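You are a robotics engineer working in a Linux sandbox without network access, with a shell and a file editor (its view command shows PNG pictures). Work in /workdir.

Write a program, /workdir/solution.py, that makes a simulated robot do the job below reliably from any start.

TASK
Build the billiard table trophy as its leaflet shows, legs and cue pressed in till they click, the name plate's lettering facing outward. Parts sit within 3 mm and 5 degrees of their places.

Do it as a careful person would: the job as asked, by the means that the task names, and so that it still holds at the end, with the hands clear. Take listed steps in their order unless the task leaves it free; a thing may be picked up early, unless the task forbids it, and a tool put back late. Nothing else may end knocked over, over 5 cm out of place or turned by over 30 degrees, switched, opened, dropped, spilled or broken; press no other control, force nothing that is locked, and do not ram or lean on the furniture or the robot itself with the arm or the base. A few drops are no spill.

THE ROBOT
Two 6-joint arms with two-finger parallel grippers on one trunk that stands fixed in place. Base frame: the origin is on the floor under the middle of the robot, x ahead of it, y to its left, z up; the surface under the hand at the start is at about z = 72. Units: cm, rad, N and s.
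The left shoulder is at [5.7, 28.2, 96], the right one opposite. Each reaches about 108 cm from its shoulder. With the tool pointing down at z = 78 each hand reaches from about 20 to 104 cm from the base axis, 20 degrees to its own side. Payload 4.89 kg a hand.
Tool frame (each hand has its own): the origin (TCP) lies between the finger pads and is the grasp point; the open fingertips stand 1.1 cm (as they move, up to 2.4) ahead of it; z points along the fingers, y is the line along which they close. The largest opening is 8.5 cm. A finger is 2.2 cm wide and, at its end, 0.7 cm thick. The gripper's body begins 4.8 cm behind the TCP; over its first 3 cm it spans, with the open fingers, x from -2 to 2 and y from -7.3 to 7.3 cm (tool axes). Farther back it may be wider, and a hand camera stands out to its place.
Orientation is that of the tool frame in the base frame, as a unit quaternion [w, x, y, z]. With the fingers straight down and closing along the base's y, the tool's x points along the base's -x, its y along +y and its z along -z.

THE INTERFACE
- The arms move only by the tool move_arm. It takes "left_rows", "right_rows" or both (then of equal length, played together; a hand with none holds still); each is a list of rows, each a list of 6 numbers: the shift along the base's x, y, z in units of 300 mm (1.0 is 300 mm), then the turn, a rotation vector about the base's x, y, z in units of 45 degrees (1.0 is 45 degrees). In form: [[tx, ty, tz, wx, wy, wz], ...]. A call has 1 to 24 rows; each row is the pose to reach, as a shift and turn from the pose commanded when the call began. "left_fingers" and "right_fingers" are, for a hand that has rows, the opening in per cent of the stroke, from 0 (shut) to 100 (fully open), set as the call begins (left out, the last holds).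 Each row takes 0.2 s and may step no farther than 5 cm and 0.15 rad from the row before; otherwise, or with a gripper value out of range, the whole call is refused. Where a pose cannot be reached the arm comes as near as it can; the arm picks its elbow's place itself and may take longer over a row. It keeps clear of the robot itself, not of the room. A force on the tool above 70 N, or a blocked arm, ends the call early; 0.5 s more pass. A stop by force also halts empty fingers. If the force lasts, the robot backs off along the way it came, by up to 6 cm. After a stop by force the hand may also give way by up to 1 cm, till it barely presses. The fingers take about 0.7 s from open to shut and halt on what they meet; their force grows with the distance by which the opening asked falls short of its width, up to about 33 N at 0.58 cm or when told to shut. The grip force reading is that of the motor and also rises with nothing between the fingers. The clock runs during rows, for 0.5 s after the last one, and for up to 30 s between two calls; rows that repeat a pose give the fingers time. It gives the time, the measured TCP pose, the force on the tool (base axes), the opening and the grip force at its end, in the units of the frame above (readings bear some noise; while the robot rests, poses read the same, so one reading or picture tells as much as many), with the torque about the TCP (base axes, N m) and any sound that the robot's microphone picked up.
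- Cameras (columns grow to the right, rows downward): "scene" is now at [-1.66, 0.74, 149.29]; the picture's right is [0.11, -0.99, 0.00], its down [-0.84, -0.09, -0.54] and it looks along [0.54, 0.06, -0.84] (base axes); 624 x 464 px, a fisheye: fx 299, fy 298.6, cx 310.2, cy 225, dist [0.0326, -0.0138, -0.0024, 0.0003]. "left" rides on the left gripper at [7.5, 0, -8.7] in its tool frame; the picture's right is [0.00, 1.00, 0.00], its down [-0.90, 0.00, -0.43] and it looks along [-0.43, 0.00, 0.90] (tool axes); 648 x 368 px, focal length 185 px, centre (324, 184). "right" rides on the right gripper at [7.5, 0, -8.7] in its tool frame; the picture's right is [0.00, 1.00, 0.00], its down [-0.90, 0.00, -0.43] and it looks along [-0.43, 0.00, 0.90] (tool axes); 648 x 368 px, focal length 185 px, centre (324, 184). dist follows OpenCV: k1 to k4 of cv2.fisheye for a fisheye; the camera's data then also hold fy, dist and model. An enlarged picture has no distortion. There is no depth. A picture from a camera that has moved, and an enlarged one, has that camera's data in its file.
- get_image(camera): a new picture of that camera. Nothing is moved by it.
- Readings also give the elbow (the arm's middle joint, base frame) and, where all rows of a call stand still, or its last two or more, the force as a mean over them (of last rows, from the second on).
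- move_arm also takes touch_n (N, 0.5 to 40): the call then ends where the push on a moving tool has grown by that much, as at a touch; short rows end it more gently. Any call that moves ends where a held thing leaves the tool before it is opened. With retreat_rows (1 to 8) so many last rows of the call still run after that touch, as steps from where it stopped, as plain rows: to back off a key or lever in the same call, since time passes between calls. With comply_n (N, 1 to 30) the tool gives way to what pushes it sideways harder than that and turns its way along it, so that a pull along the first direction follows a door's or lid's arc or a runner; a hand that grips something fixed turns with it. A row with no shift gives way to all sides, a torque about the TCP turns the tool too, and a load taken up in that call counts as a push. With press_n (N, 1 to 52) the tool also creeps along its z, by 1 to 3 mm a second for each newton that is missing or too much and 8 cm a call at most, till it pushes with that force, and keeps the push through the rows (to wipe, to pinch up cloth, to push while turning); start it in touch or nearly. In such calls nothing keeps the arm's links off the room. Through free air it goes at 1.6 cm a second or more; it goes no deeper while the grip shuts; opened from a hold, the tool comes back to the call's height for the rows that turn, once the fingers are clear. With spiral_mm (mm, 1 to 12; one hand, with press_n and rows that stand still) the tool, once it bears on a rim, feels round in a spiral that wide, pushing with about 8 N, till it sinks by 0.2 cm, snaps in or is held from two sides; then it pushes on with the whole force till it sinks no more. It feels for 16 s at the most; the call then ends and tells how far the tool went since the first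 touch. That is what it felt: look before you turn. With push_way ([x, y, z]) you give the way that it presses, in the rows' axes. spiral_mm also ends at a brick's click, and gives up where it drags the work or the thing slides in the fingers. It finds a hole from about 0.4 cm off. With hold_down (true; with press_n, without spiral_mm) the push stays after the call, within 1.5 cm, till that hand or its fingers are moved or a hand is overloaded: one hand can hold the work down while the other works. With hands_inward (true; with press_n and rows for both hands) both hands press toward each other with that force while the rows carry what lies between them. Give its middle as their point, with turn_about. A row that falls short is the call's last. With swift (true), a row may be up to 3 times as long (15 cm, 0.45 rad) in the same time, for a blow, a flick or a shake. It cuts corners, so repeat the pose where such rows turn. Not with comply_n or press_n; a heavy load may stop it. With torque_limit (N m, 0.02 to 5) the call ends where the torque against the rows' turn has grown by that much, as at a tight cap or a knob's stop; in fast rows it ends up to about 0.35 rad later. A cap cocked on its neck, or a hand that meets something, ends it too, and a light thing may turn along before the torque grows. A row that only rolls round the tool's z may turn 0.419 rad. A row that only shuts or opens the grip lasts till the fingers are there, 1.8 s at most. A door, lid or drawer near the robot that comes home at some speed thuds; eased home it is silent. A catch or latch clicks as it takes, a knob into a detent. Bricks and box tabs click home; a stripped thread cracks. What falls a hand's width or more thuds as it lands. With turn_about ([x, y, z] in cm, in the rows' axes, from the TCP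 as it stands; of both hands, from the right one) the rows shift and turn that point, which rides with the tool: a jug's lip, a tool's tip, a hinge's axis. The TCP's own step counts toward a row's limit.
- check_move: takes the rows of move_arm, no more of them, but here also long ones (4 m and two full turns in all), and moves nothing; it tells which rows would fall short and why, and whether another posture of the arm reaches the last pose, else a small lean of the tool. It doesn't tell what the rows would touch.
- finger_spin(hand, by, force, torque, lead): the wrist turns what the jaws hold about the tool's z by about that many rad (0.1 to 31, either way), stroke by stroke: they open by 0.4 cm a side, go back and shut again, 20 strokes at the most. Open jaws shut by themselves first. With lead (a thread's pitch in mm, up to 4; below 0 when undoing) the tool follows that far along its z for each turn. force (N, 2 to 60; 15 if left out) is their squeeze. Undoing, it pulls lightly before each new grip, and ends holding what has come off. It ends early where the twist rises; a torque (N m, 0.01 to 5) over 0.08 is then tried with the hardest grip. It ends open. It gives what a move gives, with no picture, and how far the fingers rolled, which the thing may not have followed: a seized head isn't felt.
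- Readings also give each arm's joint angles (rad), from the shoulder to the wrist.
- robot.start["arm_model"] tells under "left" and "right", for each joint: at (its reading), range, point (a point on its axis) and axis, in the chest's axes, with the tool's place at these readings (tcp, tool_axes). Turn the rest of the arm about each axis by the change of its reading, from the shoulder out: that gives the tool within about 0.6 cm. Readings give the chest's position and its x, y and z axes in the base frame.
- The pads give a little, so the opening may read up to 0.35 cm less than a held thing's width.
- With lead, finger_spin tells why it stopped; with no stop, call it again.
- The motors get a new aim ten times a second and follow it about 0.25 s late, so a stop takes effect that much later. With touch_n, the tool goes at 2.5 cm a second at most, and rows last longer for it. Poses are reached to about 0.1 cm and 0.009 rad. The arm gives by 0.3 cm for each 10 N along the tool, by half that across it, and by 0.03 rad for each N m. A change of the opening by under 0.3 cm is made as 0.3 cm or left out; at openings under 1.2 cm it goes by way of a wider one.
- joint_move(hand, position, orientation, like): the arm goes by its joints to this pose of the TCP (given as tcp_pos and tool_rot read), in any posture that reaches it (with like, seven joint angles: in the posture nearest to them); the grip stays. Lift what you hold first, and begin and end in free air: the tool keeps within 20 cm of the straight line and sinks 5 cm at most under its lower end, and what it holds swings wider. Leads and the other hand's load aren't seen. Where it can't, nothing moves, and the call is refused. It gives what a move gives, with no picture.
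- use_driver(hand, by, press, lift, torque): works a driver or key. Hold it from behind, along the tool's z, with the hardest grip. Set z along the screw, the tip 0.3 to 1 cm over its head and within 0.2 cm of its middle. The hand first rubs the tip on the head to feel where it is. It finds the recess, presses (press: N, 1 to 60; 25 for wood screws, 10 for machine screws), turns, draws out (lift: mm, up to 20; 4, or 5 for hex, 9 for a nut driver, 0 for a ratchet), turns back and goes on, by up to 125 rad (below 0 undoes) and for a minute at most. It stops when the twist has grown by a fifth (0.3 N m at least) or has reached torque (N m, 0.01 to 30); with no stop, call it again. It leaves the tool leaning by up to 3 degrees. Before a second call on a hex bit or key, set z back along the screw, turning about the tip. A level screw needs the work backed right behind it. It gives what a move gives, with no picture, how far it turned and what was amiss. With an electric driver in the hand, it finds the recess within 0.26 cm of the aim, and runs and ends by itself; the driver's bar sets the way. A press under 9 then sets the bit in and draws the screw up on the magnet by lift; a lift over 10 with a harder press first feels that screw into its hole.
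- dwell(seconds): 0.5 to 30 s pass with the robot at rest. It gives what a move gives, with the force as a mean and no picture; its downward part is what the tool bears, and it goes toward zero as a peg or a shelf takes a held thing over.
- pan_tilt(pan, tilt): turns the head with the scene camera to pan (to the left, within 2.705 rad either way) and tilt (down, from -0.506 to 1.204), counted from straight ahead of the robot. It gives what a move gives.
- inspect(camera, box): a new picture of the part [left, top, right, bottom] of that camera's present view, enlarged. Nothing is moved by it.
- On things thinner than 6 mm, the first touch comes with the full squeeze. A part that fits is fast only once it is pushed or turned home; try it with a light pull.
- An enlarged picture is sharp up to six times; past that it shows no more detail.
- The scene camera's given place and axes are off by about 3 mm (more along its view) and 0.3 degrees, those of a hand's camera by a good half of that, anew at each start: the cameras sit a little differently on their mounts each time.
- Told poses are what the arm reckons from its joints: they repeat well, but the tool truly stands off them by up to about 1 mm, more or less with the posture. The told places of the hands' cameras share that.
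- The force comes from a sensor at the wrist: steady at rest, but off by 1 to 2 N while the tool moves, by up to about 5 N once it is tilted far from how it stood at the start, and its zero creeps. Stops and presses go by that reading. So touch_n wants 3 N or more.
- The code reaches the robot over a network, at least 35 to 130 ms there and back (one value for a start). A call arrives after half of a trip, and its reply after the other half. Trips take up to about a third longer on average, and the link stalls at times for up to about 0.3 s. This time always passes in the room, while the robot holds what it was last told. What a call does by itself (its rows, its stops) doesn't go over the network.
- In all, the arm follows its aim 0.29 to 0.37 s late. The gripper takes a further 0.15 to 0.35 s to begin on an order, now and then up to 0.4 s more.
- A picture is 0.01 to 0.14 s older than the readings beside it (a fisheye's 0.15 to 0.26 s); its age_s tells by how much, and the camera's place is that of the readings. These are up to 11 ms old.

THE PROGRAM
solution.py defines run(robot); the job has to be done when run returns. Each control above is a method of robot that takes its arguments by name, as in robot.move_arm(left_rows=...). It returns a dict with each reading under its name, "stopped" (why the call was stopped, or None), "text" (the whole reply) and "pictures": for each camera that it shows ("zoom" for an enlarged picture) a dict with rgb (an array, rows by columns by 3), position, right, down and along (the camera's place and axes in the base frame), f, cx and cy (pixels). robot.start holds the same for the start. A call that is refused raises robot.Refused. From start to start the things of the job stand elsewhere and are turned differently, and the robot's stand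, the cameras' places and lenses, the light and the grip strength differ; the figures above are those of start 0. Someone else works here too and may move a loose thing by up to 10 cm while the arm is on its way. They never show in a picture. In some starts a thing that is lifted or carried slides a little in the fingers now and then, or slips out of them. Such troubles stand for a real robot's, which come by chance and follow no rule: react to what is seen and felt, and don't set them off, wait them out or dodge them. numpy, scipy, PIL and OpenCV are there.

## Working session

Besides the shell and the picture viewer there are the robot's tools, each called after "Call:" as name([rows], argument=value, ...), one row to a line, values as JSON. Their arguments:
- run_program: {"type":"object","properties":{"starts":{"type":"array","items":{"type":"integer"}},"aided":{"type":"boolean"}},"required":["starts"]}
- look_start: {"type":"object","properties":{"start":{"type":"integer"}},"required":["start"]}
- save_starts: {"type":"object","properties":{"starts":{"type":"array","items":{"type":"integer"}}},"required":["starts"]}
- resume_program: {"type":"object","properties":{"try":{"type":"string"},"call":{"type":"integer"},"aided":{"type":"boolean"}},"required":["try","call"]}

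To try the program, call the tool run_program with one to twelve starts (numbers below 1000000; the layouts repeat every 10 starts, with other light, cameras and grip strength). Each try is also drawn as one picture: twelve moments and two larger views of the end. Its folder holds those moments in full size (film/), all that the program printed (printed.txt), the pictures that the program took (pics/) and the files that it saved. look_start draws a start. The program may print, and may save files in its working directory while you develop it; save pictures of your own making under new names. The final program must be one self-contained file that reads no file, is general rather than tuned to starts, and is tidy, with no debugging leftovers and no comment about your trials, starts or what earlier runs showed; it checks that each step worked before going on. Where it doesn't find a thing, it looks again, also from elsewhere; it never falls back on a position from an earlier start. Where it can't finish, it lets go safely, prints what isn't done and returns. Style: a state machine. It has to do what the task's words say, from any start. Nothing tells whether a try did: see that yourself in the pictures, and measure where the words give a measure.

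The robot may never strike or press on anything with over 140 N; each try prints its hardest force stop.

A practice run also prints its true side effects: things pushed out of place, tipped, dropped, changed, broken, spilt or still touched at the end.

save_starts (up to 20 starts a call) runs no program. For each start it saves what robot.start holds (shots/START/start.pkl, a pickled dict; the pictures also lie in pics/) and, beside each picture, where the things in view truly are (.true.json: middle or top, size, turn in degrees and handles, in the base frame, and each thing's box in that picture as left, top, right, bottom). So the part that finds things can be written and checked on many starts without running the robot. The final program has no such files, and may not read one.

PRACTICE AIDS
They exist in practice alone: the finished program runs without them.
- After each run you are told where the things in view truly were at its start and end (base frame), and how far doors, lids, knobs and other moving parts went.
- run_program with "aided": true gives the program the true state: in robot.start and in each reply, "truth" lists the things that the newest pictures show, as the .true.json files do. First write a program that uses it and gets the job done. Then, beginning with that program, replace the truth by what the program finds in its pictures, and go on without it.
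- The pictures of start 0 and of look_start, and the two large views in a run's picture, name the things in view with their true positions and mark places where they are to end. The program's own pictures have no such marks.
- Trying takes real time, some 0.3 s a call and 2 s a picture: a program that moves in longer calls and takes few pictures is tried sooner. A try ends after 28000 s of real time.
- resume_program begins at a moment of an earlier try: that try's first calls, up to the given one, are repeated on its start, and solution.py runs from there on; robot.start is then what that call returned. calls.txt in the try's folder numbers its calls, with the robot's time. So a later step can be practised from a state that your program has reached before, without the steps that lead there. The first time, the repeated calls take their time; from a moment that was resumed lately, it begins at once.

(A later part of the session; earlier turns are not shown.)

```bash
cd /workdir; cat src/d_find.py src/e_world.py
```

```text
# ---------------------------------------------------------------------------- finding things

@dataclass(eq=False)
class Thing:
    kind: str
    pose: np.ndarray
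    merit: float = 0.0
    seen: float = 0.0
    exact: bool = False         # measured from close by
    doubted: bool = False       # it may lie otherwise than it seems, and wants another look
    hemmed: bool = False        # no grip has room to spare, so one that may brush a neighbour is tried

    @property
    def shape(self):
        return SHAPES[self.kind]

    @property
    def solids(self):
        return self.shape.solids.at(self.pose)

    @property
    def middle(self):
        return carry(self.pose, self.shape.middle)

    @property
    def points(self):
        return carry(self.pose, self.shape.points)

    @property
    def thin(self):
        return self.kind == 'plate' and bool(abs(self.pose[2, 1]) > 0.995)

    @property
    def toppled(self):
        """Whether it has to be turned over before it can be put in."""
        return self.kind in ONE_WAY_UP and self.pose[2, 2] < 0.7


def solids_of(things):
    return sum((thing.solids for thing in things), Solids())


def resting(kind, turn=(0, 0, 0)):
    """The pose of a thing turned so, with its middle over the origin and its lowest point on z = 0."""
    T = pose(turn=turn) @ pose(-SHAPES[kind].middle)
    return shifted(T, -carry(T, SHAPES[kind].points)[:, 2].min() * Z)


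@lru_cache(maxsize=None)
def probes(kind, sight):
    """Points that must show a model's colours, and pairs of points that lie across its outline."""
    shape, rng = SHAPES[kind], np.random.default_rng(0)
    eye = shape.middle + 1e5 * unit(sight)
    facing, colours = shape.skin[:, 3:6] @ unit(sight), shape.skin[:, 6].astype(int)
    shown = (facing > 0.25) & ~shape.solids.hide(shape.skin[:, :3] + 0.15 * shape.skin[:, 3:6], eye)
    share = shown * facing / np.sqrt(np.bincount(colours, shown)[colours] + 1) + 1e-9
    skin = shape.skin[rng.choice(len(share), 64, p=share / share.sum())]
    rim = shape.outline(eye)
    across = unit(np.cross(rim[:, 3:6], sight))
    across *= np.sign(dot(across, rim[:, 6:9]))[:, None] * grid_step(kind)
    outside = ~shape.solids.hide(rim[:, :3] + across - 3 * shape.size * unit(sight), eye)
    pick = rng.permutation(np.flatnonzero(outside))[:48]
    return skin[:, :3], skin[:, 6].astype(int), (rim[:, :3] - 0.7 * across)[pick], (rim[:, :3] + across)[pick]


def grid_step(kind):
    return float(np.clip(np.sort(SHAPES[kind].high - SHAPES[kind].low)[1] / 6, 0.4, 1.0))


def bench_grid(area, step):
    """Points on the bench's level over an area, given by its lowest and highest x and y."""
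    xs, ys = np.meshgrid(*(frange(low, high, step) for low, high in zip(*area)))
    return np.stack([xs, ys, np.full(xs.shape, BENCH_Z)], -1)


def bench_area(view):
    """The part of the bench that the arms reach, from its front and right edges on."""
    points = bench_grid(REACHED_AREA, 1.0)
    bare = cv2.morphologyEx((view.match(points, BENCH) > 0.7).astype(np.uint8), cv2.MORPH_OPEN, np.ones((5, 5)))
    labels = cv2.connectedComponents(bare)[1]
    top = points[labels == 1 + np.bincount(labels.ravel(), minlength=2)[1:].argmax()]
    return np.array([top[:, :2].min(0), REACHED_AREA[1]]) if len(top) > 300 else REACHED_AREA


def proposals(kind, rest, view, area, blockers, count):
    """The poses on the bench within the area where the colours suit the model best."""
    shape, step = SHAPES[kind], grid_step(kind)
    seeds = bench_grid(area, step)
    main = np.bincount(shape.skin[:, 6].astype(int))[:MAPLE].argmax()
    hits = view.match(seeds + carry(rest, shape.middle), main).astype(np.float32)
    seeds = seeds[cv2.dilate(hits, np.ones((3, 3)), iterations=1 + (kind == 'cue')) > 0.45]
    middles = seeds + carry(rest, shape.middle)
    seeds = seeds[~blockers.hide(middles + 3 * (view.eye - middles) / (view.eye - middles)[:, 2:], view.eye)]
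    extent = np.linalg.norm(carry(rest, shape.points)[:, :2], axis=1).max()
    swing = 0.3 if kind in FACING_THE_ROBOT else np.pi
    yaws = [0.0] if extent < 2 else frange(-swing, swing, min(0.25, 1.5 * step / extent))[1:] - np.pi / 2
    patches = np.rint(3 * unit(view.eye - seeds)[:, :2]) @ [1, 10]
    found = [np.zeros((0, 5))]
    for patch in np.unique(patches):
        places = seeds[patches == patch]
        toward = unit(view.eye - places.mean(0))
        for yaw in yaws:
            T = flat(0, 0, 0, yaw) @ rest
            skin, colours, inner, outer = probes(kind, tuple(np.rint(3 * toward @ T[:3, :3])))
            skin, inner, outer = carry(T, skin), carry(T, inner), carry(T, outer)
            at = places[view.match(places[:, None] + skin[:12], colours[:12]).mean(1) > 0.35][:, None]
            score = view.match(at + skin, colours).mean(1) * view.contrast(at + inner, at + outer).mean(1)
            found.append(np.column_stack([score, at[:, 0], np.full(len(at), yaw)])[score > 0.15])
    found, best = np.vstack(found), []
    while len(found) and len(best) < count:
        _, x, y, z, yaw = found[found[:, 0].argmax()]
        best.append(flat(x, y, z, yaw) @ rest)
        apart = np.hypot(found[:, 1] - x, found[:, 2] - y) > max(1.3, 0.35 * extent)
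        found = found[apart | (np.cos(found[:, 4] - yaw) < 0.93)]
    return best


def support_level(thing, others):
    """The height of the highest flat top under the thing's middle."""
    level = BENCH_Z
    for other in others:
        if other.kind in SUPPORTS and other is not thing:
            x, y, _ = carry(inv(other.pose), thing.middle)
            if abs(x) < other.shape.high[0] + 0.1 and abs(y) < other.shape.high[1] + 0.1:
                level = max(level, other.pose[2, 3] + other.shape.high[2])
    return level


def ball_at_rest(ball, eye, obstacles):
    """The ball's pose, moved along the line of sight to the level at which it neither floats nor sinks in."""
    toward = eye - ball.middle
    levels = BENCH_Z + ball.shape.radius + np.array([0] + [SHAPES[kind].high[2] for kind in SUPPORTS])
    places = ball.middle + np.outer(np.append(0, levels - ball.middle[2]) / toward[2], toward)
    misfits = np.abs(obstacles.distances(places).min(0) - ball.shape.radius)
    return ball.pose if misfits[0] < 0.35 else pose(places[misfits.argmin()])


def judged(kind, guess, views, sigma, others, frame=None):
    """The model fitted from this guess, with a merit for its edges and colours.

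    A frame is given for a held part, whose colours count less in the shade of the hand.
    """
    shape = SHAPES[kind]
    blockers = solids_of(others)
    blockers = blockers.only(blockers.distances(np.linspace(carry(guess, shape.middle), views[0].eye, 25)).min(1) < shape.size + 3)
    fit = fit_shape(shape, guess, views, sigma, blockers, frame)
    thing, matches, shares = Thing(kind, fit.pose), [], []
    for view in views:
        skin, colours = probes(kind, tuple(np.rint(3 * unit(view.eye - thing.middle) @ fit.pose[:3, :3])))[:2]
        skin = carry(fit.pose, skin)
        shown = view.shows(view.project(skin)) & ~(blockers + view.blockers).hide(skin + 0.2 * unit(view.eye - skin), view.eye)
        matches += list(view.match(skin[shown], colours[shown]))
        shares.append(shown.mean())
    thing.seen = min(fit.seen, 1.2 * max(shares))
    if len(matches) > 5:
        colours = np.mean(matches) if frame is None else 0.5 + 0.5 * np.mean(matches)
        thing.merit = fit.quality ** 1.5 * colours * min(1.0, 0.2 + 1.5 * thing.seen)
    return thing


def lies_along(thing, leans):
    """Poses with the thing's long axis much as it is, either end ahead and in each way that the kind may lie."""
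    x, y, z = thing.pose[:3, thing.shape.long]
    for lean, end, turn in product(leans, (0, np.pi), LIES.get(thing.kind, [UPRIGHT])):
        ahead, left, _ = pose(turn=turn)[:3, thing.shape.long]
        lying = flat(0, 0, 0, end - np.arctan2(left, ahead)) @ pose(turn=turn) @ pose(-thing.shape.middle)
        yield flat(*thing.middle, np.arctan2(y, x)) @ pose(turn=(0, lean - np.arctan2(z, np.hypot(x, y)), 0)) @ lying


def half_turned(thing):
    """The thing's pose with its ends the other way round."""
    return flat(*thing.middle, np.pi) @ pose(-thing.middle) @ thing.pose


def studied(thing, views, others):
    """The thing as views from several sides show it, whichever way up it lies and however it leans."""
    def best_of(guesses, slack):
        sigma = slack * np.array([1, 1, 1, 0.12, 0.12, 0.08])
        return max((judged(thing.kind, guess, views, sigma, others) for guess in guesses), key=lambda fit: fit.merit)

    found = best_of([thing.pose, *lies_along(thing, (0, -0.35, 0.35))], 0.9)
    found = best_of([found.pose, *lies_along(found, [0])], 0.6)
    found = best_of([shifted(found.pose, way * found.pose[:3, thing.shape.long]) for way in frange(-3.6, 3.6, 0.9)], 0.4)
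    found = best_of([found.pose, *lies_along(found, [0])], 0.3)
    plain = best_of([thing.pose], 0.3)
    note('  studied', plain.merit, found.merit)  # DBG
    found = found if found.merit > 1.1 * plain.merit else plain
    rested = judged(thing.kind, settled(found, views[0].eye, others).pose, views, [0.3, 0.3, 0.02, 0.003, 0.003, 0.03], others)
    note('  rested', rested.pose, rested.merit)  # DBG
    return rested if rested.merit > 0.8 * found.merit and thing.kind not in BALLS else found


def lettering(view, T, heights, obstacles):
    """The share of dark marks between these heights, on the face that the plate turns to the camera."""
    x, z = np.meshgrid(frange(-3, 3, 0.04), frange(*heights, 0.04))
    points = carry(T, np.stack([x, np.full(x.shape, 0.16 * np.sign(carry(inv(T), view.eye)[1])), z], -1))
    face = view.sample(view.image[..., 0], view.project(points))
    dark = face < 0.85 * cv2.morphologyEx(face, cv2.MORPH_CLOSE, np.ones((1, 11))) - 3
    points = (points + 0.3 * unit(view.eye - points)).reshape(-1, 3)
    shown = ~(obstacles.near(T[:3, 3], 20) + view.blockers).hide(points, view.eye) & view.shows(view.project(points))
    return dark.ravel()[shown].sum() / max(shown.sum(), dark.size / 3)


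def read_plate(view, T, obstacles):
    """The plate's pose, turned so that the lettering is where the model has it: on the upper part of its -y face."""
    upper, lower = (lettering(view, T, heights, obstacles) for heights in ((2.5, 3.5), (0.3, 1.3)))
    note('  lettering', upper, lower, carry(inv(T), view.eye))  # DBG
    lettered = max(upper, lower) > 0.05
    if lettered and lower > upper:
        T = T @ pose(SHAPES['plate'].high[2] * Z, np.pi * Y)
    return T if lettered == (carry(inv(T), view.eye)[1] < 0) else T @ flat(0, 0, 0, np.pi)


def overlaps(thing, others):
    """Whether the thing would be in a place where another one is."""
    if thing.kind == 'leaflet' and any(o.kind == thing.kind and np.linalg.norm(o.middle - thing.middle) < 35 for o in others):
        return True
    near = solids_of(other for other in others if other is not thing).near(thing.middle, thing.shape.size)
    if not len(near.kinds):
        return False
    core = thing.middle + 0.5 * (thing.points - thing.middle)
    return np.mean(near.distances(core).min(0) < -0.05) > 0.1 or np.mean(near.distances(thing.points).min(0) < -0.5) > 0.05


def settled(thing, eye, others):
    """The thing as it lies on what is under it, seen in the same direction from the eye."""
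    under = solids_of(others).near(thing.middle, thing.shape.size + 3)
    levels = frange(BENCH_Z, thing.middle[2] + 4, 0.12)
    for _ in range(3):
        points, middle = thing.points[::len(thing.points) // 150 + 1], thing.middle
        columns = (points * [1, 1, 0])[:, None] + (levels - 0.2)[:, None] * Z
        inside = under.distances(columns.reshape(-1, 3)).min(0, initial=1).reshape(len(points), -1) < -0.19
        floor = np.where(inside, levels, BENCH_Z).max(1)
        x, y, _ = (points - middle).T
        rises = np.column_stack([np.ones(len(x)), y, -x])
        lift, *tilt = linprog([1, 0, 0], -rises, points[:, 2] - floor, bounds=[(None, None), both(0.3), both(0.3)]).x
        toward = eye - middle
        thing = Thing(thing.kind, pose(middle + toward * lift / toward[2], (*tilt, 0)) @ pose(-middle) @ thing.pose)
    return thing


def search(kind, view, area, others, count, fallen):
    """Things of this kind on the bench or on a flat top; with fallen, also turned over or propped on others."""
    tops = sorted({BENCH_Z} | {round(o.points[:, 2].max(), 1) for o in others if o.kind in SUPPORTS})
    tall = solids_of(other for other in others if other.shape.size > 10) + view.blockers
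    small = solids_of(other for other in others if other.kind not in SUPPORTS)
    size, lies = SHAPES[kind].size, LIES.get(kind, [UPRIGHT])
    sigma = np.array([1.3, 1.3, 0, 0, 0, 1.5 / size]) * grid_step(kind) + [0, 0, 0.05, 0.003, 0.003, 0]
    bases = [BENCH_Z] + [top for top in tops[-1:] if fallen and top > BENCH_Z + 5]
    found = []
    for base, turn in product(bases, lies if fallen else lies[:1]):
        for guess in proposals(kind, raised(resting(kind, turn), base - BENCH_Z), view, area, tall, count):
            thing = Thing(kind, guess)
            toward = view.eye - thing.middle
            for top in [top for top in tops if abs(top - base) < 3] if size < 10 else [base]:
                level = Thing(kind, shifted(guess, toward * (top - base) / toward[2]))
                if abs(support_level(level, others) - top) < 0.3 and not overlaps(level, others):
                    found.append(judged(kind, level.pose, [view], sigma, others))
            if fallen and kind not in BALLS and np.mean(small.distances(thing.points).min(0, initial=1) < 0.4) < 0.5:
                propped = settled(thing, view.eye, others)
                if 0.25 < propped.middle[2] - thing.middle[2] < max(3.5, 0.6 * size):
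                    found.append(judged(kind, propped.pose, [view], sigma + [0, 0, 0.25, 0.06, 0.06, 0], others))
    return found


SUPPORTS = ('plinth', 'holder', 'middle slate', 'end slate', 'bar')
FACING_THE_ROBOT = ('leaflet', 'abacus')
REACHED_AREA = np.array([(15.0, -65.0), (114.0, 80.0)])


# ---------------------------------------------------------------------------- what stands where

UPRIGHT = (0, 0, 0)
ROLLS = [(roll, 0, 0) for roll in deg([0, 90, -90, 180])]
LIES = {
    # how a kind may lie; the first way is the usual one
    'leg': [(0, deg(89), 0)],
    'cue': [(0, deg(92), 0)],
    'plate': [ROLLS[2], UPRIGHT],
    'beam': ROLLS[:2],
    'short rail': ROLLS,
    'long rail': ROLLS,
}
STOCK = [
    # groups of kinds that look alike: how many there are of each, and the least merit to believe in one
    {'plinth': (1, 0.35)},
    {'holder': (1, 0.35)},
    {'leaflet': (2, 0.12)},
    {'score board': (1, 0.18)},
    {'bar': (1, 0.3)},
    {'abacus': (1, 0.2)},
    {'middle slate': (1, 0.35), 'end slate': (2, 0.35)},
    {'beam': (2, 0.4)},
    {'long rail': (2, 0.4)},
    {'short rail': (2, 0.4)},
    {'leg': (4, 0.4)},
    {'cue': (1, 0.4)},
    {'plate': (1, 0.5)},
    {'white ball': (1, 0.45), 'red ball': (1, 0.5), 'yellow ball': (1, 0.55),
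     'white bead': (2, 0.5), 'red bead': (2, 0.5), 'yellow bead': (2, 0.5), 'nut': (3, 0.45)},
]
SMALL_STRAYS = ('white bead', 'red bead', 'yellow bead', 'nut')
LEAST_MERIT = {kind: least for group in STOCK for kind, (_, least) in group.items()}
IN_HOLDER = {
    'leg': [flat(x, y, 0.6) for x, y in HOLDER_LEG_HOLES],
    'cue': [flat(-5, 11.9, 0.6)],
    'plate': [flat(1.15, 7, 0.4)],
    **{kind: [flat(x, y, HOLDER_TOP + 0.85) for x, y in HOLDER_BALL_HOLES] for kind in BALLS},
}
SEATS = {'holder': IN_HOLDER, 'plinth': {'plate': [flat(0, SLOT_Y, 1.2)]}}


class World:
    """The things found so far."""

    def __init__(self):
        self.things = []
        self.refuted = []
        self.area = REACHED_AREA

    def named(self, *kinds):
        return [thing for thing in self.things if thing.kind in kinds]

    def but(self, *left_out):
        return [thing for thing in self.things if thing not in left_out]

    def obstacles(self, *left_out):
        """All that is in the way, with the bench and the billiard table at its right."""
        edge = self.area[0, 1] - 1
        fixed = Solids([pose((90, 0, BENCH_Z - 10)), pose((130, edge - 40, BENCH_Z - 1))], [(80, 150, 10), (80, 40, 10)], [BOX] * 2)
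        return fixed + solids_of(self.but(*left_out))

    def seats(self, kind):
        """The holes and slots that take a thing of this kind: what they are in, and the thing as it would sit there."""
        return [(base, Thing(kind, base.pose @ seat)) for base in self.named(*SEATS) for seat in SEATS[base.kind].get(kind, [])]

    def clashes(self, thing, *left_out):
        """Whether the thing would be where another one is, other than in a seat."""
        bases = [base for base, seated in self.seats(thing.kind) if np.linalg.norm(seated.middle - thing.middle) < 1]
        return overlaps(thing, self.but(*bases, *left_out))

    def sweep(self, eye):
        """Spots that cover the bench; first those with the most that is hidden from the eye."""
        corners, solids = [self.area[0] + 10, (98, 58)], solids_of(self.things)
        points = bench_grid(corners, 2.0).reshape(-1, 3) + Z
        hidden = points[solids.hide(points, eye) & (solids.distances(points).min(0, initial=9) > 0.5)]
        spots = bench_grid(corners, 22).reshape(-1, 3)
        return sorted(spots, key=lambda spot: -np.sum(np.abs(hidden - spot).max(1) < 11))

    def forget_moved(self, view, things):
        """Drops those of the things that the view does not show where they were."""
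        for thing in things:
            found = judged(thing.kind, thing.pose, [view], [0.3, 0.3, 0.1, 0.01, 0.01, 0.02], self.but(thing))
            if found.seen > 0.6 and found.merit < (0.55 if thing.shape.size < 10 else 0.3) * thing.merit:
                note('  gone', thing.kind, thing.pose, found.merit)  # DBG
                self.things.remove(thing)

    def discover(self, view, area, only=None, fallen=()):
        """Adds the missing things that the view shows, in a seat or within the area; gives the doubtful ones.

        The kinds named as fallen may lie in any way.
        """
        doubtful = []
        for group in STOCK:
            missing = {kind: count - len(self.named(kind)) for kind, (count, _) in group.items()}
            kinds = [kind for kind in group if missing[kind] > 0]
            if only and not set(kinds) & set(only):
                continue
            seated = [judged(kind, seat.pose, [view], [0.2, 0.2, 0.05, 0.01, 0.01, 0.01], self.things)
                      for kind in kinds for _, seat in self.seats(kind)]
            found = sum((search(kind, view, area, self.things, 4 * missing[kind] + 16, kind in fallen) for kind in kinds), [])
            for thing in sorted(seated + found, key=lambda thing: -thing.merit - 0.15 * (thing in seated)):
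                count, least = group[thing.kind]
                refuted = sum(old.kind == thing.kind and change_between(old.pose, thing.pose) < 2.5 for old in self.refuted)
                if thing.merit > 0.1 and len(self.named(thing.kind)) < count and not self.clashes(thing):
                    thing.doubted = thing.kind in fallen and thing not in seated
                    sure = thing.merit > least - 0.15 * (thing in seated) - 0.1 * thing.doubted and refuted < (2 if only else 1)
                    (self.things if sure else doubtful).append(thing)
                    if (only or not sure) and (sure or thing.kind in fallen and len(doubtful) < 5): note('  found' if sure else '  doubt', thing.kind, thing.pose, thing.merit)  # DBG
        return doubtful
```

```bash
cd /workdir; echo "033_start48 640 2" > resume.txt; cat resume.py
```

```text
import glob,os
_run,_call=open('/workdir/resume.txt').read().split()[:2]
_d=glob.glob('/workdir/runs/%s*'%_run)[0]
_S=pickle.load(open('%s/state%s.pkl'%(_d,_call),'rb'))
_f=_d+'/start.pkl'
if not os.path.exists(_f): _f='/workdir/shots/%s/start.pkl'%_d.split('start')[-1]
robot.start=pickle.load(open(_f,'rb'))
CLOCK[1]=int(_call); B=Builder(robot)
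B.world.area=_S['area']
B.world.things=[]
for _k,_p,_m,_e in _S['things']: B.world.things.append(Thing(_k,_p,_m,1.0,_e))
for _s,_i in zip(B.steps,_S['parts']): _s.part=None if _i is None else B.world.things[_i]
for _a,_e in zip(B.rig.arms,_S['errors']): _a.camera_error,_a.calibrated=_e,True
B.scene=__import__("types").SimpleNamespace(eye=np.array([-1.,0,149])); B.scene_error=_S['scene']; B.arm=B.rig.arms[0]; KEEP[0]=1
B.rig.order('dwell',seconds=0.5)
_args=open('/workdir/resume.txt').read().split()[2:]
if _args:
    _n=B.steps.index(B.step)+int(_args[0]); _choose=B.choose
    B.choose=lambda B=B,_n=_n,_choose=_choose: State.DONE if B.step is not None and B.steps.index(B.step)>=_n else _choose()
if len(_args)>1: exec(open('/workdir/faults/%s.py'%_args[1]).read(),globals(),locals())
B.run(State.CHOOSE)
```

Call:
resume_program(try="033_start48", call=640)

```text
start 48: the program ran to its end; ended at 1147 s after 102 calls; force stops 0; side effects: none; picture: runs/034_start48/film.png
truly, at the start (base frame, cm): marble trophy plinth middle [68.2, 4.7, 73.3], turned -90.0 degrees; pinned trophy beam middle [54.4, -19.6, 73.9], turned -180.0 degrees; end slate middle [86.1, 15.8, 72.4], turned -88.0 degrees; short cushion rail middle [96.4, -22.1, 72.7], turned -86.0 degrees; long cushion rail middle [66.4, -18.5, 72.7], turned -87.0 degrees; pinned trophy beam middle [53.4, -7.5, 73.9], turned 84.0 degrees; end slate middle [85.1, -8.5, 72.4], turned -86.0 degrees; short cushion rail middle [83.8, -26.5, 72.7], turned 64.0 degrees; long cushion rail middle [73.0, -18.3, 72.7], turned -84.0 degrees; middle slate middle [84.8, 4.7, 72.4], turned -84.0 degrees; white trophy ball middle [53.4, 38.8, 73.1], turned -92.0 degrees; red trophy ball middle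 [83.9, 2.6, 74.0], turned 122.0 degrees; brass name plate middle [79.8, 27.5, 74.3], turned -90.0 degrees; turned trophy leg middle [50.0, 9.8, 73.1], turned -49.0 degrees; turned trophy leg middle [50.9, 17.1, 73.1], turned 16.0 degrees; turned trophy leg middle [90.1, 26.7, 73.1], turned -48.0 degrees
truly, at the end (base frame, cm): marble trophy plinth middle [68.2, 4.7, 73.3], turned -90.0 degrees; pinned trophy beam middle [65.3, 4.7, 80.5], turned -90.0 degrees; end slate middle [69.6, -1.2, 80.6], turned -90.0 degrees; short cushion rail middle [69.7, -3.3, 81.8], turned -90.0 degrees; long cushion rail middle [73.9, 4.7, 81.8], turned -90.0 degrees; pinned trophy beam middle [74.0, 4.7, 80.5], turned 90.0 degrees; end slate middle [69.7, 10.8, 80.6], turned 90.0 degrees; short cushion rail middle [69.7, 12.8, 81.8], turned 90.0 degrees; long cushion rail middle [65.5, 4.7, 81.8], turned 90.0 degrees; middle slate middle [69.6, 4.8, 80.6], turned -90.0 degrees; white trophy ball middle [71.1, 9.8, 81.9], turned -124.0 degrees; red trophy ball middle [69.6, 4.8, 81.9], turned -64.0 degrees; yellow trophy ball middle [68.2, -0.3, 81.9], turned -161.0 degrees; brass name plate middle [61.8, 4.7, 75.1], turned -90.0 degrees; turned trophy leg middle [74.0, 11.3, 76.5], turned 156.0 degrees; turned trophy leg middle [65.2, 11.3, 76.5], turned -7.0 degrees
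cue: it moved in the fingers
cue: slipped out of the fingers
The trophy is built.
```

```bash
cd /workdir; rm resume.txt; cut -c1-220 runs/034_start48/log.txt | head -80
```

```text
641 993.9 == CHOOSE cue
641 993.9   pick left cue (85.07 33.84 82.92 | 179.8 0.0 165.0) cost 0.50
641 993.9 == APPROACH 
644 998.0   turned 1.03
644 998.0   near cue (84.69 33.64 72.71 | -0.0 -0.1 -90.0) merit 0.71 moved [-0.39 -0.21 -0.05] free 0.71 [ 0.06 -0.01 -0.16]
644 998.0   pick (84.69 33.64 82.86 | 180.0 0.0 -105.0) cost 0.49 open 1.85 None
644 998.0 == GRASP 
652 1013.2   there 0.82 0.78 [ 0.06 -0.13  0.01]
653 1014.6   down (-0.02 -0.03 -0.02 | -0.1 0.3 -0.2) width 0.96 0.95 40.30 [-1.7, -1.3, 0.3]
654 1016.7 == CARRY 
655 1016.7   held 0 [0.73 0.74 0.73] (0.05 -0.00 0.07 | 0.6 -0.4 -0.0)
655 1016.7   place (62.02 -5.81 83.70 | 179.5 -0.5 164.9) drop 0 cost 0.04
655 1016.7   route 6 top 93.05 lack 0.65 (62.02 -5.81 87.40 | 179.5 -0.5 164.9)
656 1019.6     STOP stopped in row 7 (left hand): the held thing left the tool; the commanded pose is now the measured one [-0.9, 0.0, 0.0] [0.03, -0.14, -0.01]
656 1019.6 !! it moved in the fingers
656 1019.6 == RECOVER 
658 1022.8 !! slipped out of the fingers
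658 1022.8 == SEARCH 
658 1022.8   vantage [83.02 32.57 72.  ] left (85.01 32.67 86.00 | 180.0 0.0 -177.0)
668 1026.0   found cue (84.68 33.56 72.70 | 0.0 -0.0 -89.9) 0.78
668 1026.0 == CHOOSE cue
668 1026.0   pick left cue (84.67 33.57 82.84 | 180.0 0.0 105.0) cost 0.49
668 1026.0 == APPROACH 
673 1041.4   turned 0.99
673 1041.4   near cue (84.72 33.63 72.75 | -0.1 -0.1 -89.9) merit 0.74 moved [0.07 0.08 0.05] free 0.74 [-0.01  0.04  0.12]
673 1041.4   pick (84.74 33.65 82.90 | 180.0 0.0 -120.0) cost 0.49 open 1.85 None
673 1041.4 == GRASP 
681 1057.6   there 0.81 0.79 [-0.06 -0.2   0.05]
682 1059.0   down (-0.08 0.05 -0.07 | 0.3 0.3 -0.0) width 0.96 0.95 40.60 [-1.7, -0.3, 0.4]
683 1061.1 == CARRY 
684 1061.1   held 0 [0.75 0.75 0.75] (0.07 -0.03 0.08 | 0.3 -0.5 -0.0)
684 1061.1   place (62.11 -5.79 83.77 | 179.8 -0.5 164.9) drop 0 cost 0.04
684 1061.1   route 6 top 93.17 lack 0.61 (62.11 -5.79 87.47 | 179.8 -0.5 164.9)
686 1071.0 == ALIGN 
687 1071.0   held 0 [0.64 0.64 0.56] (-0.07 -0.05 -0.04 | 0.0 0.0 -0.0)
688 1071.0   work q 0.83 moved (-0.00 0.04 0.02 | 0.1 0.0 0.0)
693 1077.9   aligned [0.04 0.02 1.71]
693 1077.9 == INSERT 
694 1080.6     touch  [-1.4, -0.4, 0.9] [0.05, -0.23, -0.01]
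694 1080.6   insert 4.00 left 0.16 [-0.06 -0.03  0.16] [-1.4, -0.4, 0.9]
695 1080.6   held 0 [0.68 0.69 0.69] (0.01 0.00 -0.01 | -0.2 0.1 0.0)
696 1080.6   work q 0.83 moved (0.02 -0.01 -0.01 | -0.0 -0.0 -0.0)
696 1080.6   gauged [-0.05  0.02  0.17]
696 1080.6     push 83.89 0.00 0.96
697 1083.1     push 83.88 9.50 0.96
698 1085.0     HEARD snap
698 1085.0     push 83.77 18.20 0.96
699 1086.2 == RELEASE 
701 1091.8 == CHECK 
704 1093.5   work q 0.81 moved (-0.04 -0.02 0.03 | -0.0 0.1 0.0)
704 1093.5   placed (0.02 -0.04 0.08 | 0.2 -0.1 -0.0) merit 0.79 [-0.04 -0.02  0.08]
704 1093.5 == CHOOSE name plate
704 1093.5   pick left plate (79.79 27.22 75.66 | 179.7 12.4 179.7) cost 3.08
704 1093.5 == APPROACH 
708 1099.1   turned 0.97
708 1099.1   near plate (79.80 27.39 72.29 | 0.4 0.2 -89.9) merit 0.76 moved [ 0.06  0.16 -0.14] free 0.76 [-0.    0.   -0.03]
708 1099.1   lettering 0.16 0.00 [ 0.1  -5.43 20.83]
708 1099.1   pick (79.86 27.38 75.52 | 179.8 12.4 -179.9) cost 3.08 open 8.53 None
708 1099.1 == GRASP 
715 1108.5   there 0.76 0.58 [0.03 0.   0.05]
716 1110.5   down (-0.01 0.01 -0.06 | 0.2 -0.1 0.1) width 8.00 8.00 40.30 [-1.3, -1.0, 1.0]
717 1112.6 == CARRY 
718 1112.6   held 0 [0.94 0.94 0.94] (0.00 -0.09 -0.12 | 0.3 -0.2 0.2)
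718 1112.6   lettering 0.20 0.00 [ 0.03 -8.99 10.19]
718 1112.6   place (61.83 4.73 76.45 | 179.7 11.7 -179.8) drop 0 cost 0.09
720 1122.6 == ALIGN 
721 1122.6   held 0 [0.92 0.92 0.92] (-0.01 0.01 -0.02 | 0.1 -0.5 0.1)
722 1122.6   work q 0.89 moved (0.04 0.05 -0.07 | 0.2 0.1 0.2)
727 1129.3   aligned [-0.01 -0.06  1.9  -0.02 -0.06  1.92]
727 1129.3 == INSERT 
728 1132.2     touch  [-0.4, -0.4, 1.0] [0.03, -0.17, -0.05]
728 1132.2   insert 4.00 left 0.08 [0.03 0.04 0.08 0.02 0.04 0.06] [-0.4, -0.4, 1.0]
729 1132.2   held 2 [0.6  0.64 0.7 ] (0.04 -0.01 0.59 | 0.0 17.0 0.1)
730 1132.2   work q 0.84 moved (-0.03 -0.01 -0.00 | 0.0 -0.2 -0.1)
730 1132.2   gauged [-0.6  -0.02 -0.31 -0.6  -0.02 -0.34]
730 1132.2 == RELEASE 
732 1136.4 == CHECK 
735 1137.5   work q 0.85 moved (0.01 -0.03 -0.01 | -0.2 0.0 -0.0)
735 1137.5   placed (-0.01 -0.01 -0.11 | -0.0 -0.0 0.2) merit 0.75 [-0.03  0.01 -0.11 -0.    0.01 -0.11]
735 1137.5   lettering 0.18 0.00 [ 0.07 -8.89 18.41]
```

View /workdir/runs/034_start48/film.png

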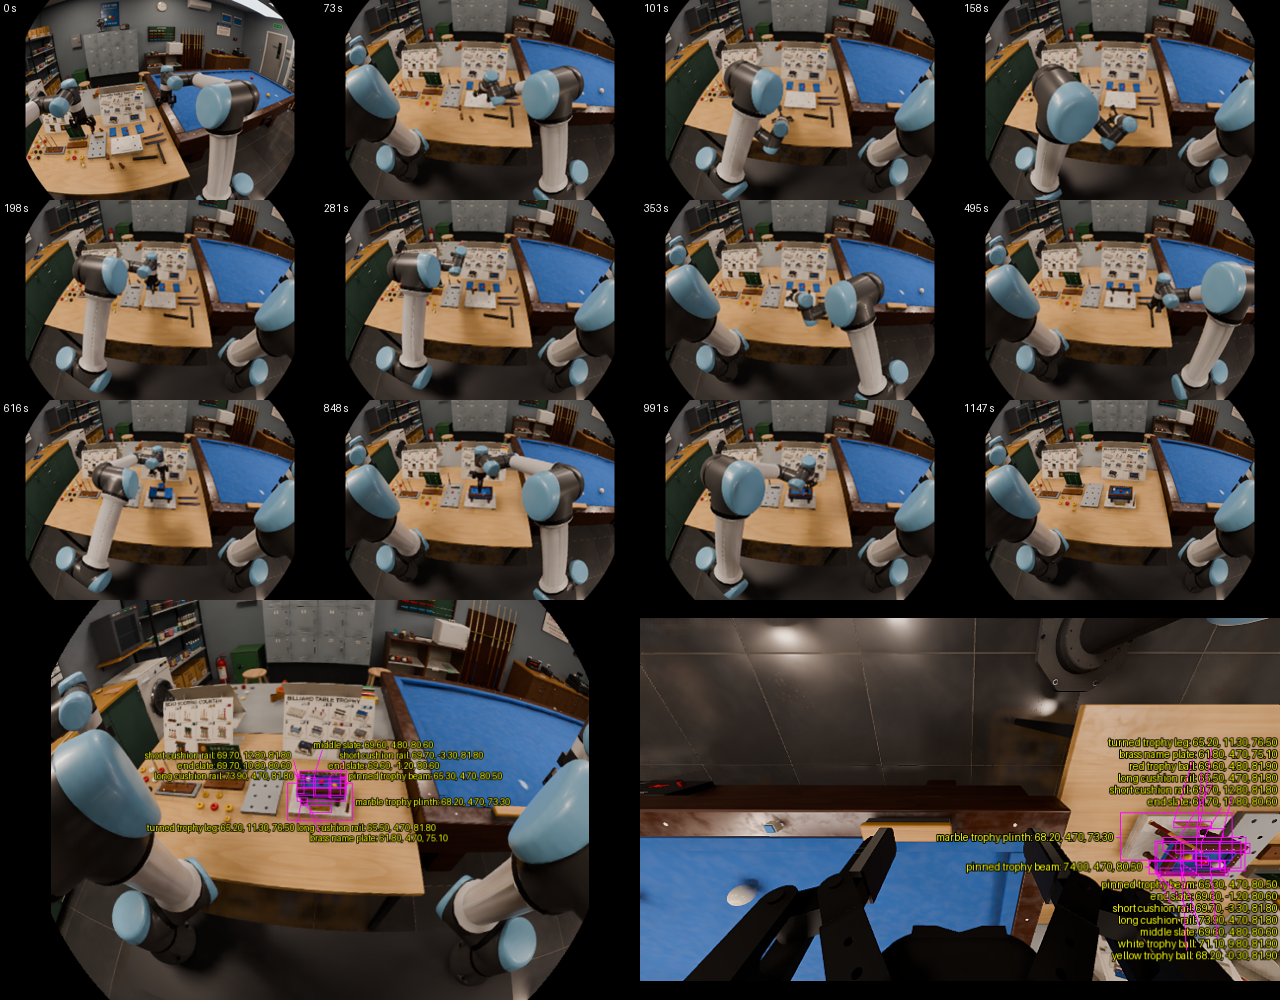

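```bash
cd /workdir; cp solution.py v/sol_035.py; ls resume.txt 2>/dev/null
```

```text
(no output)
```

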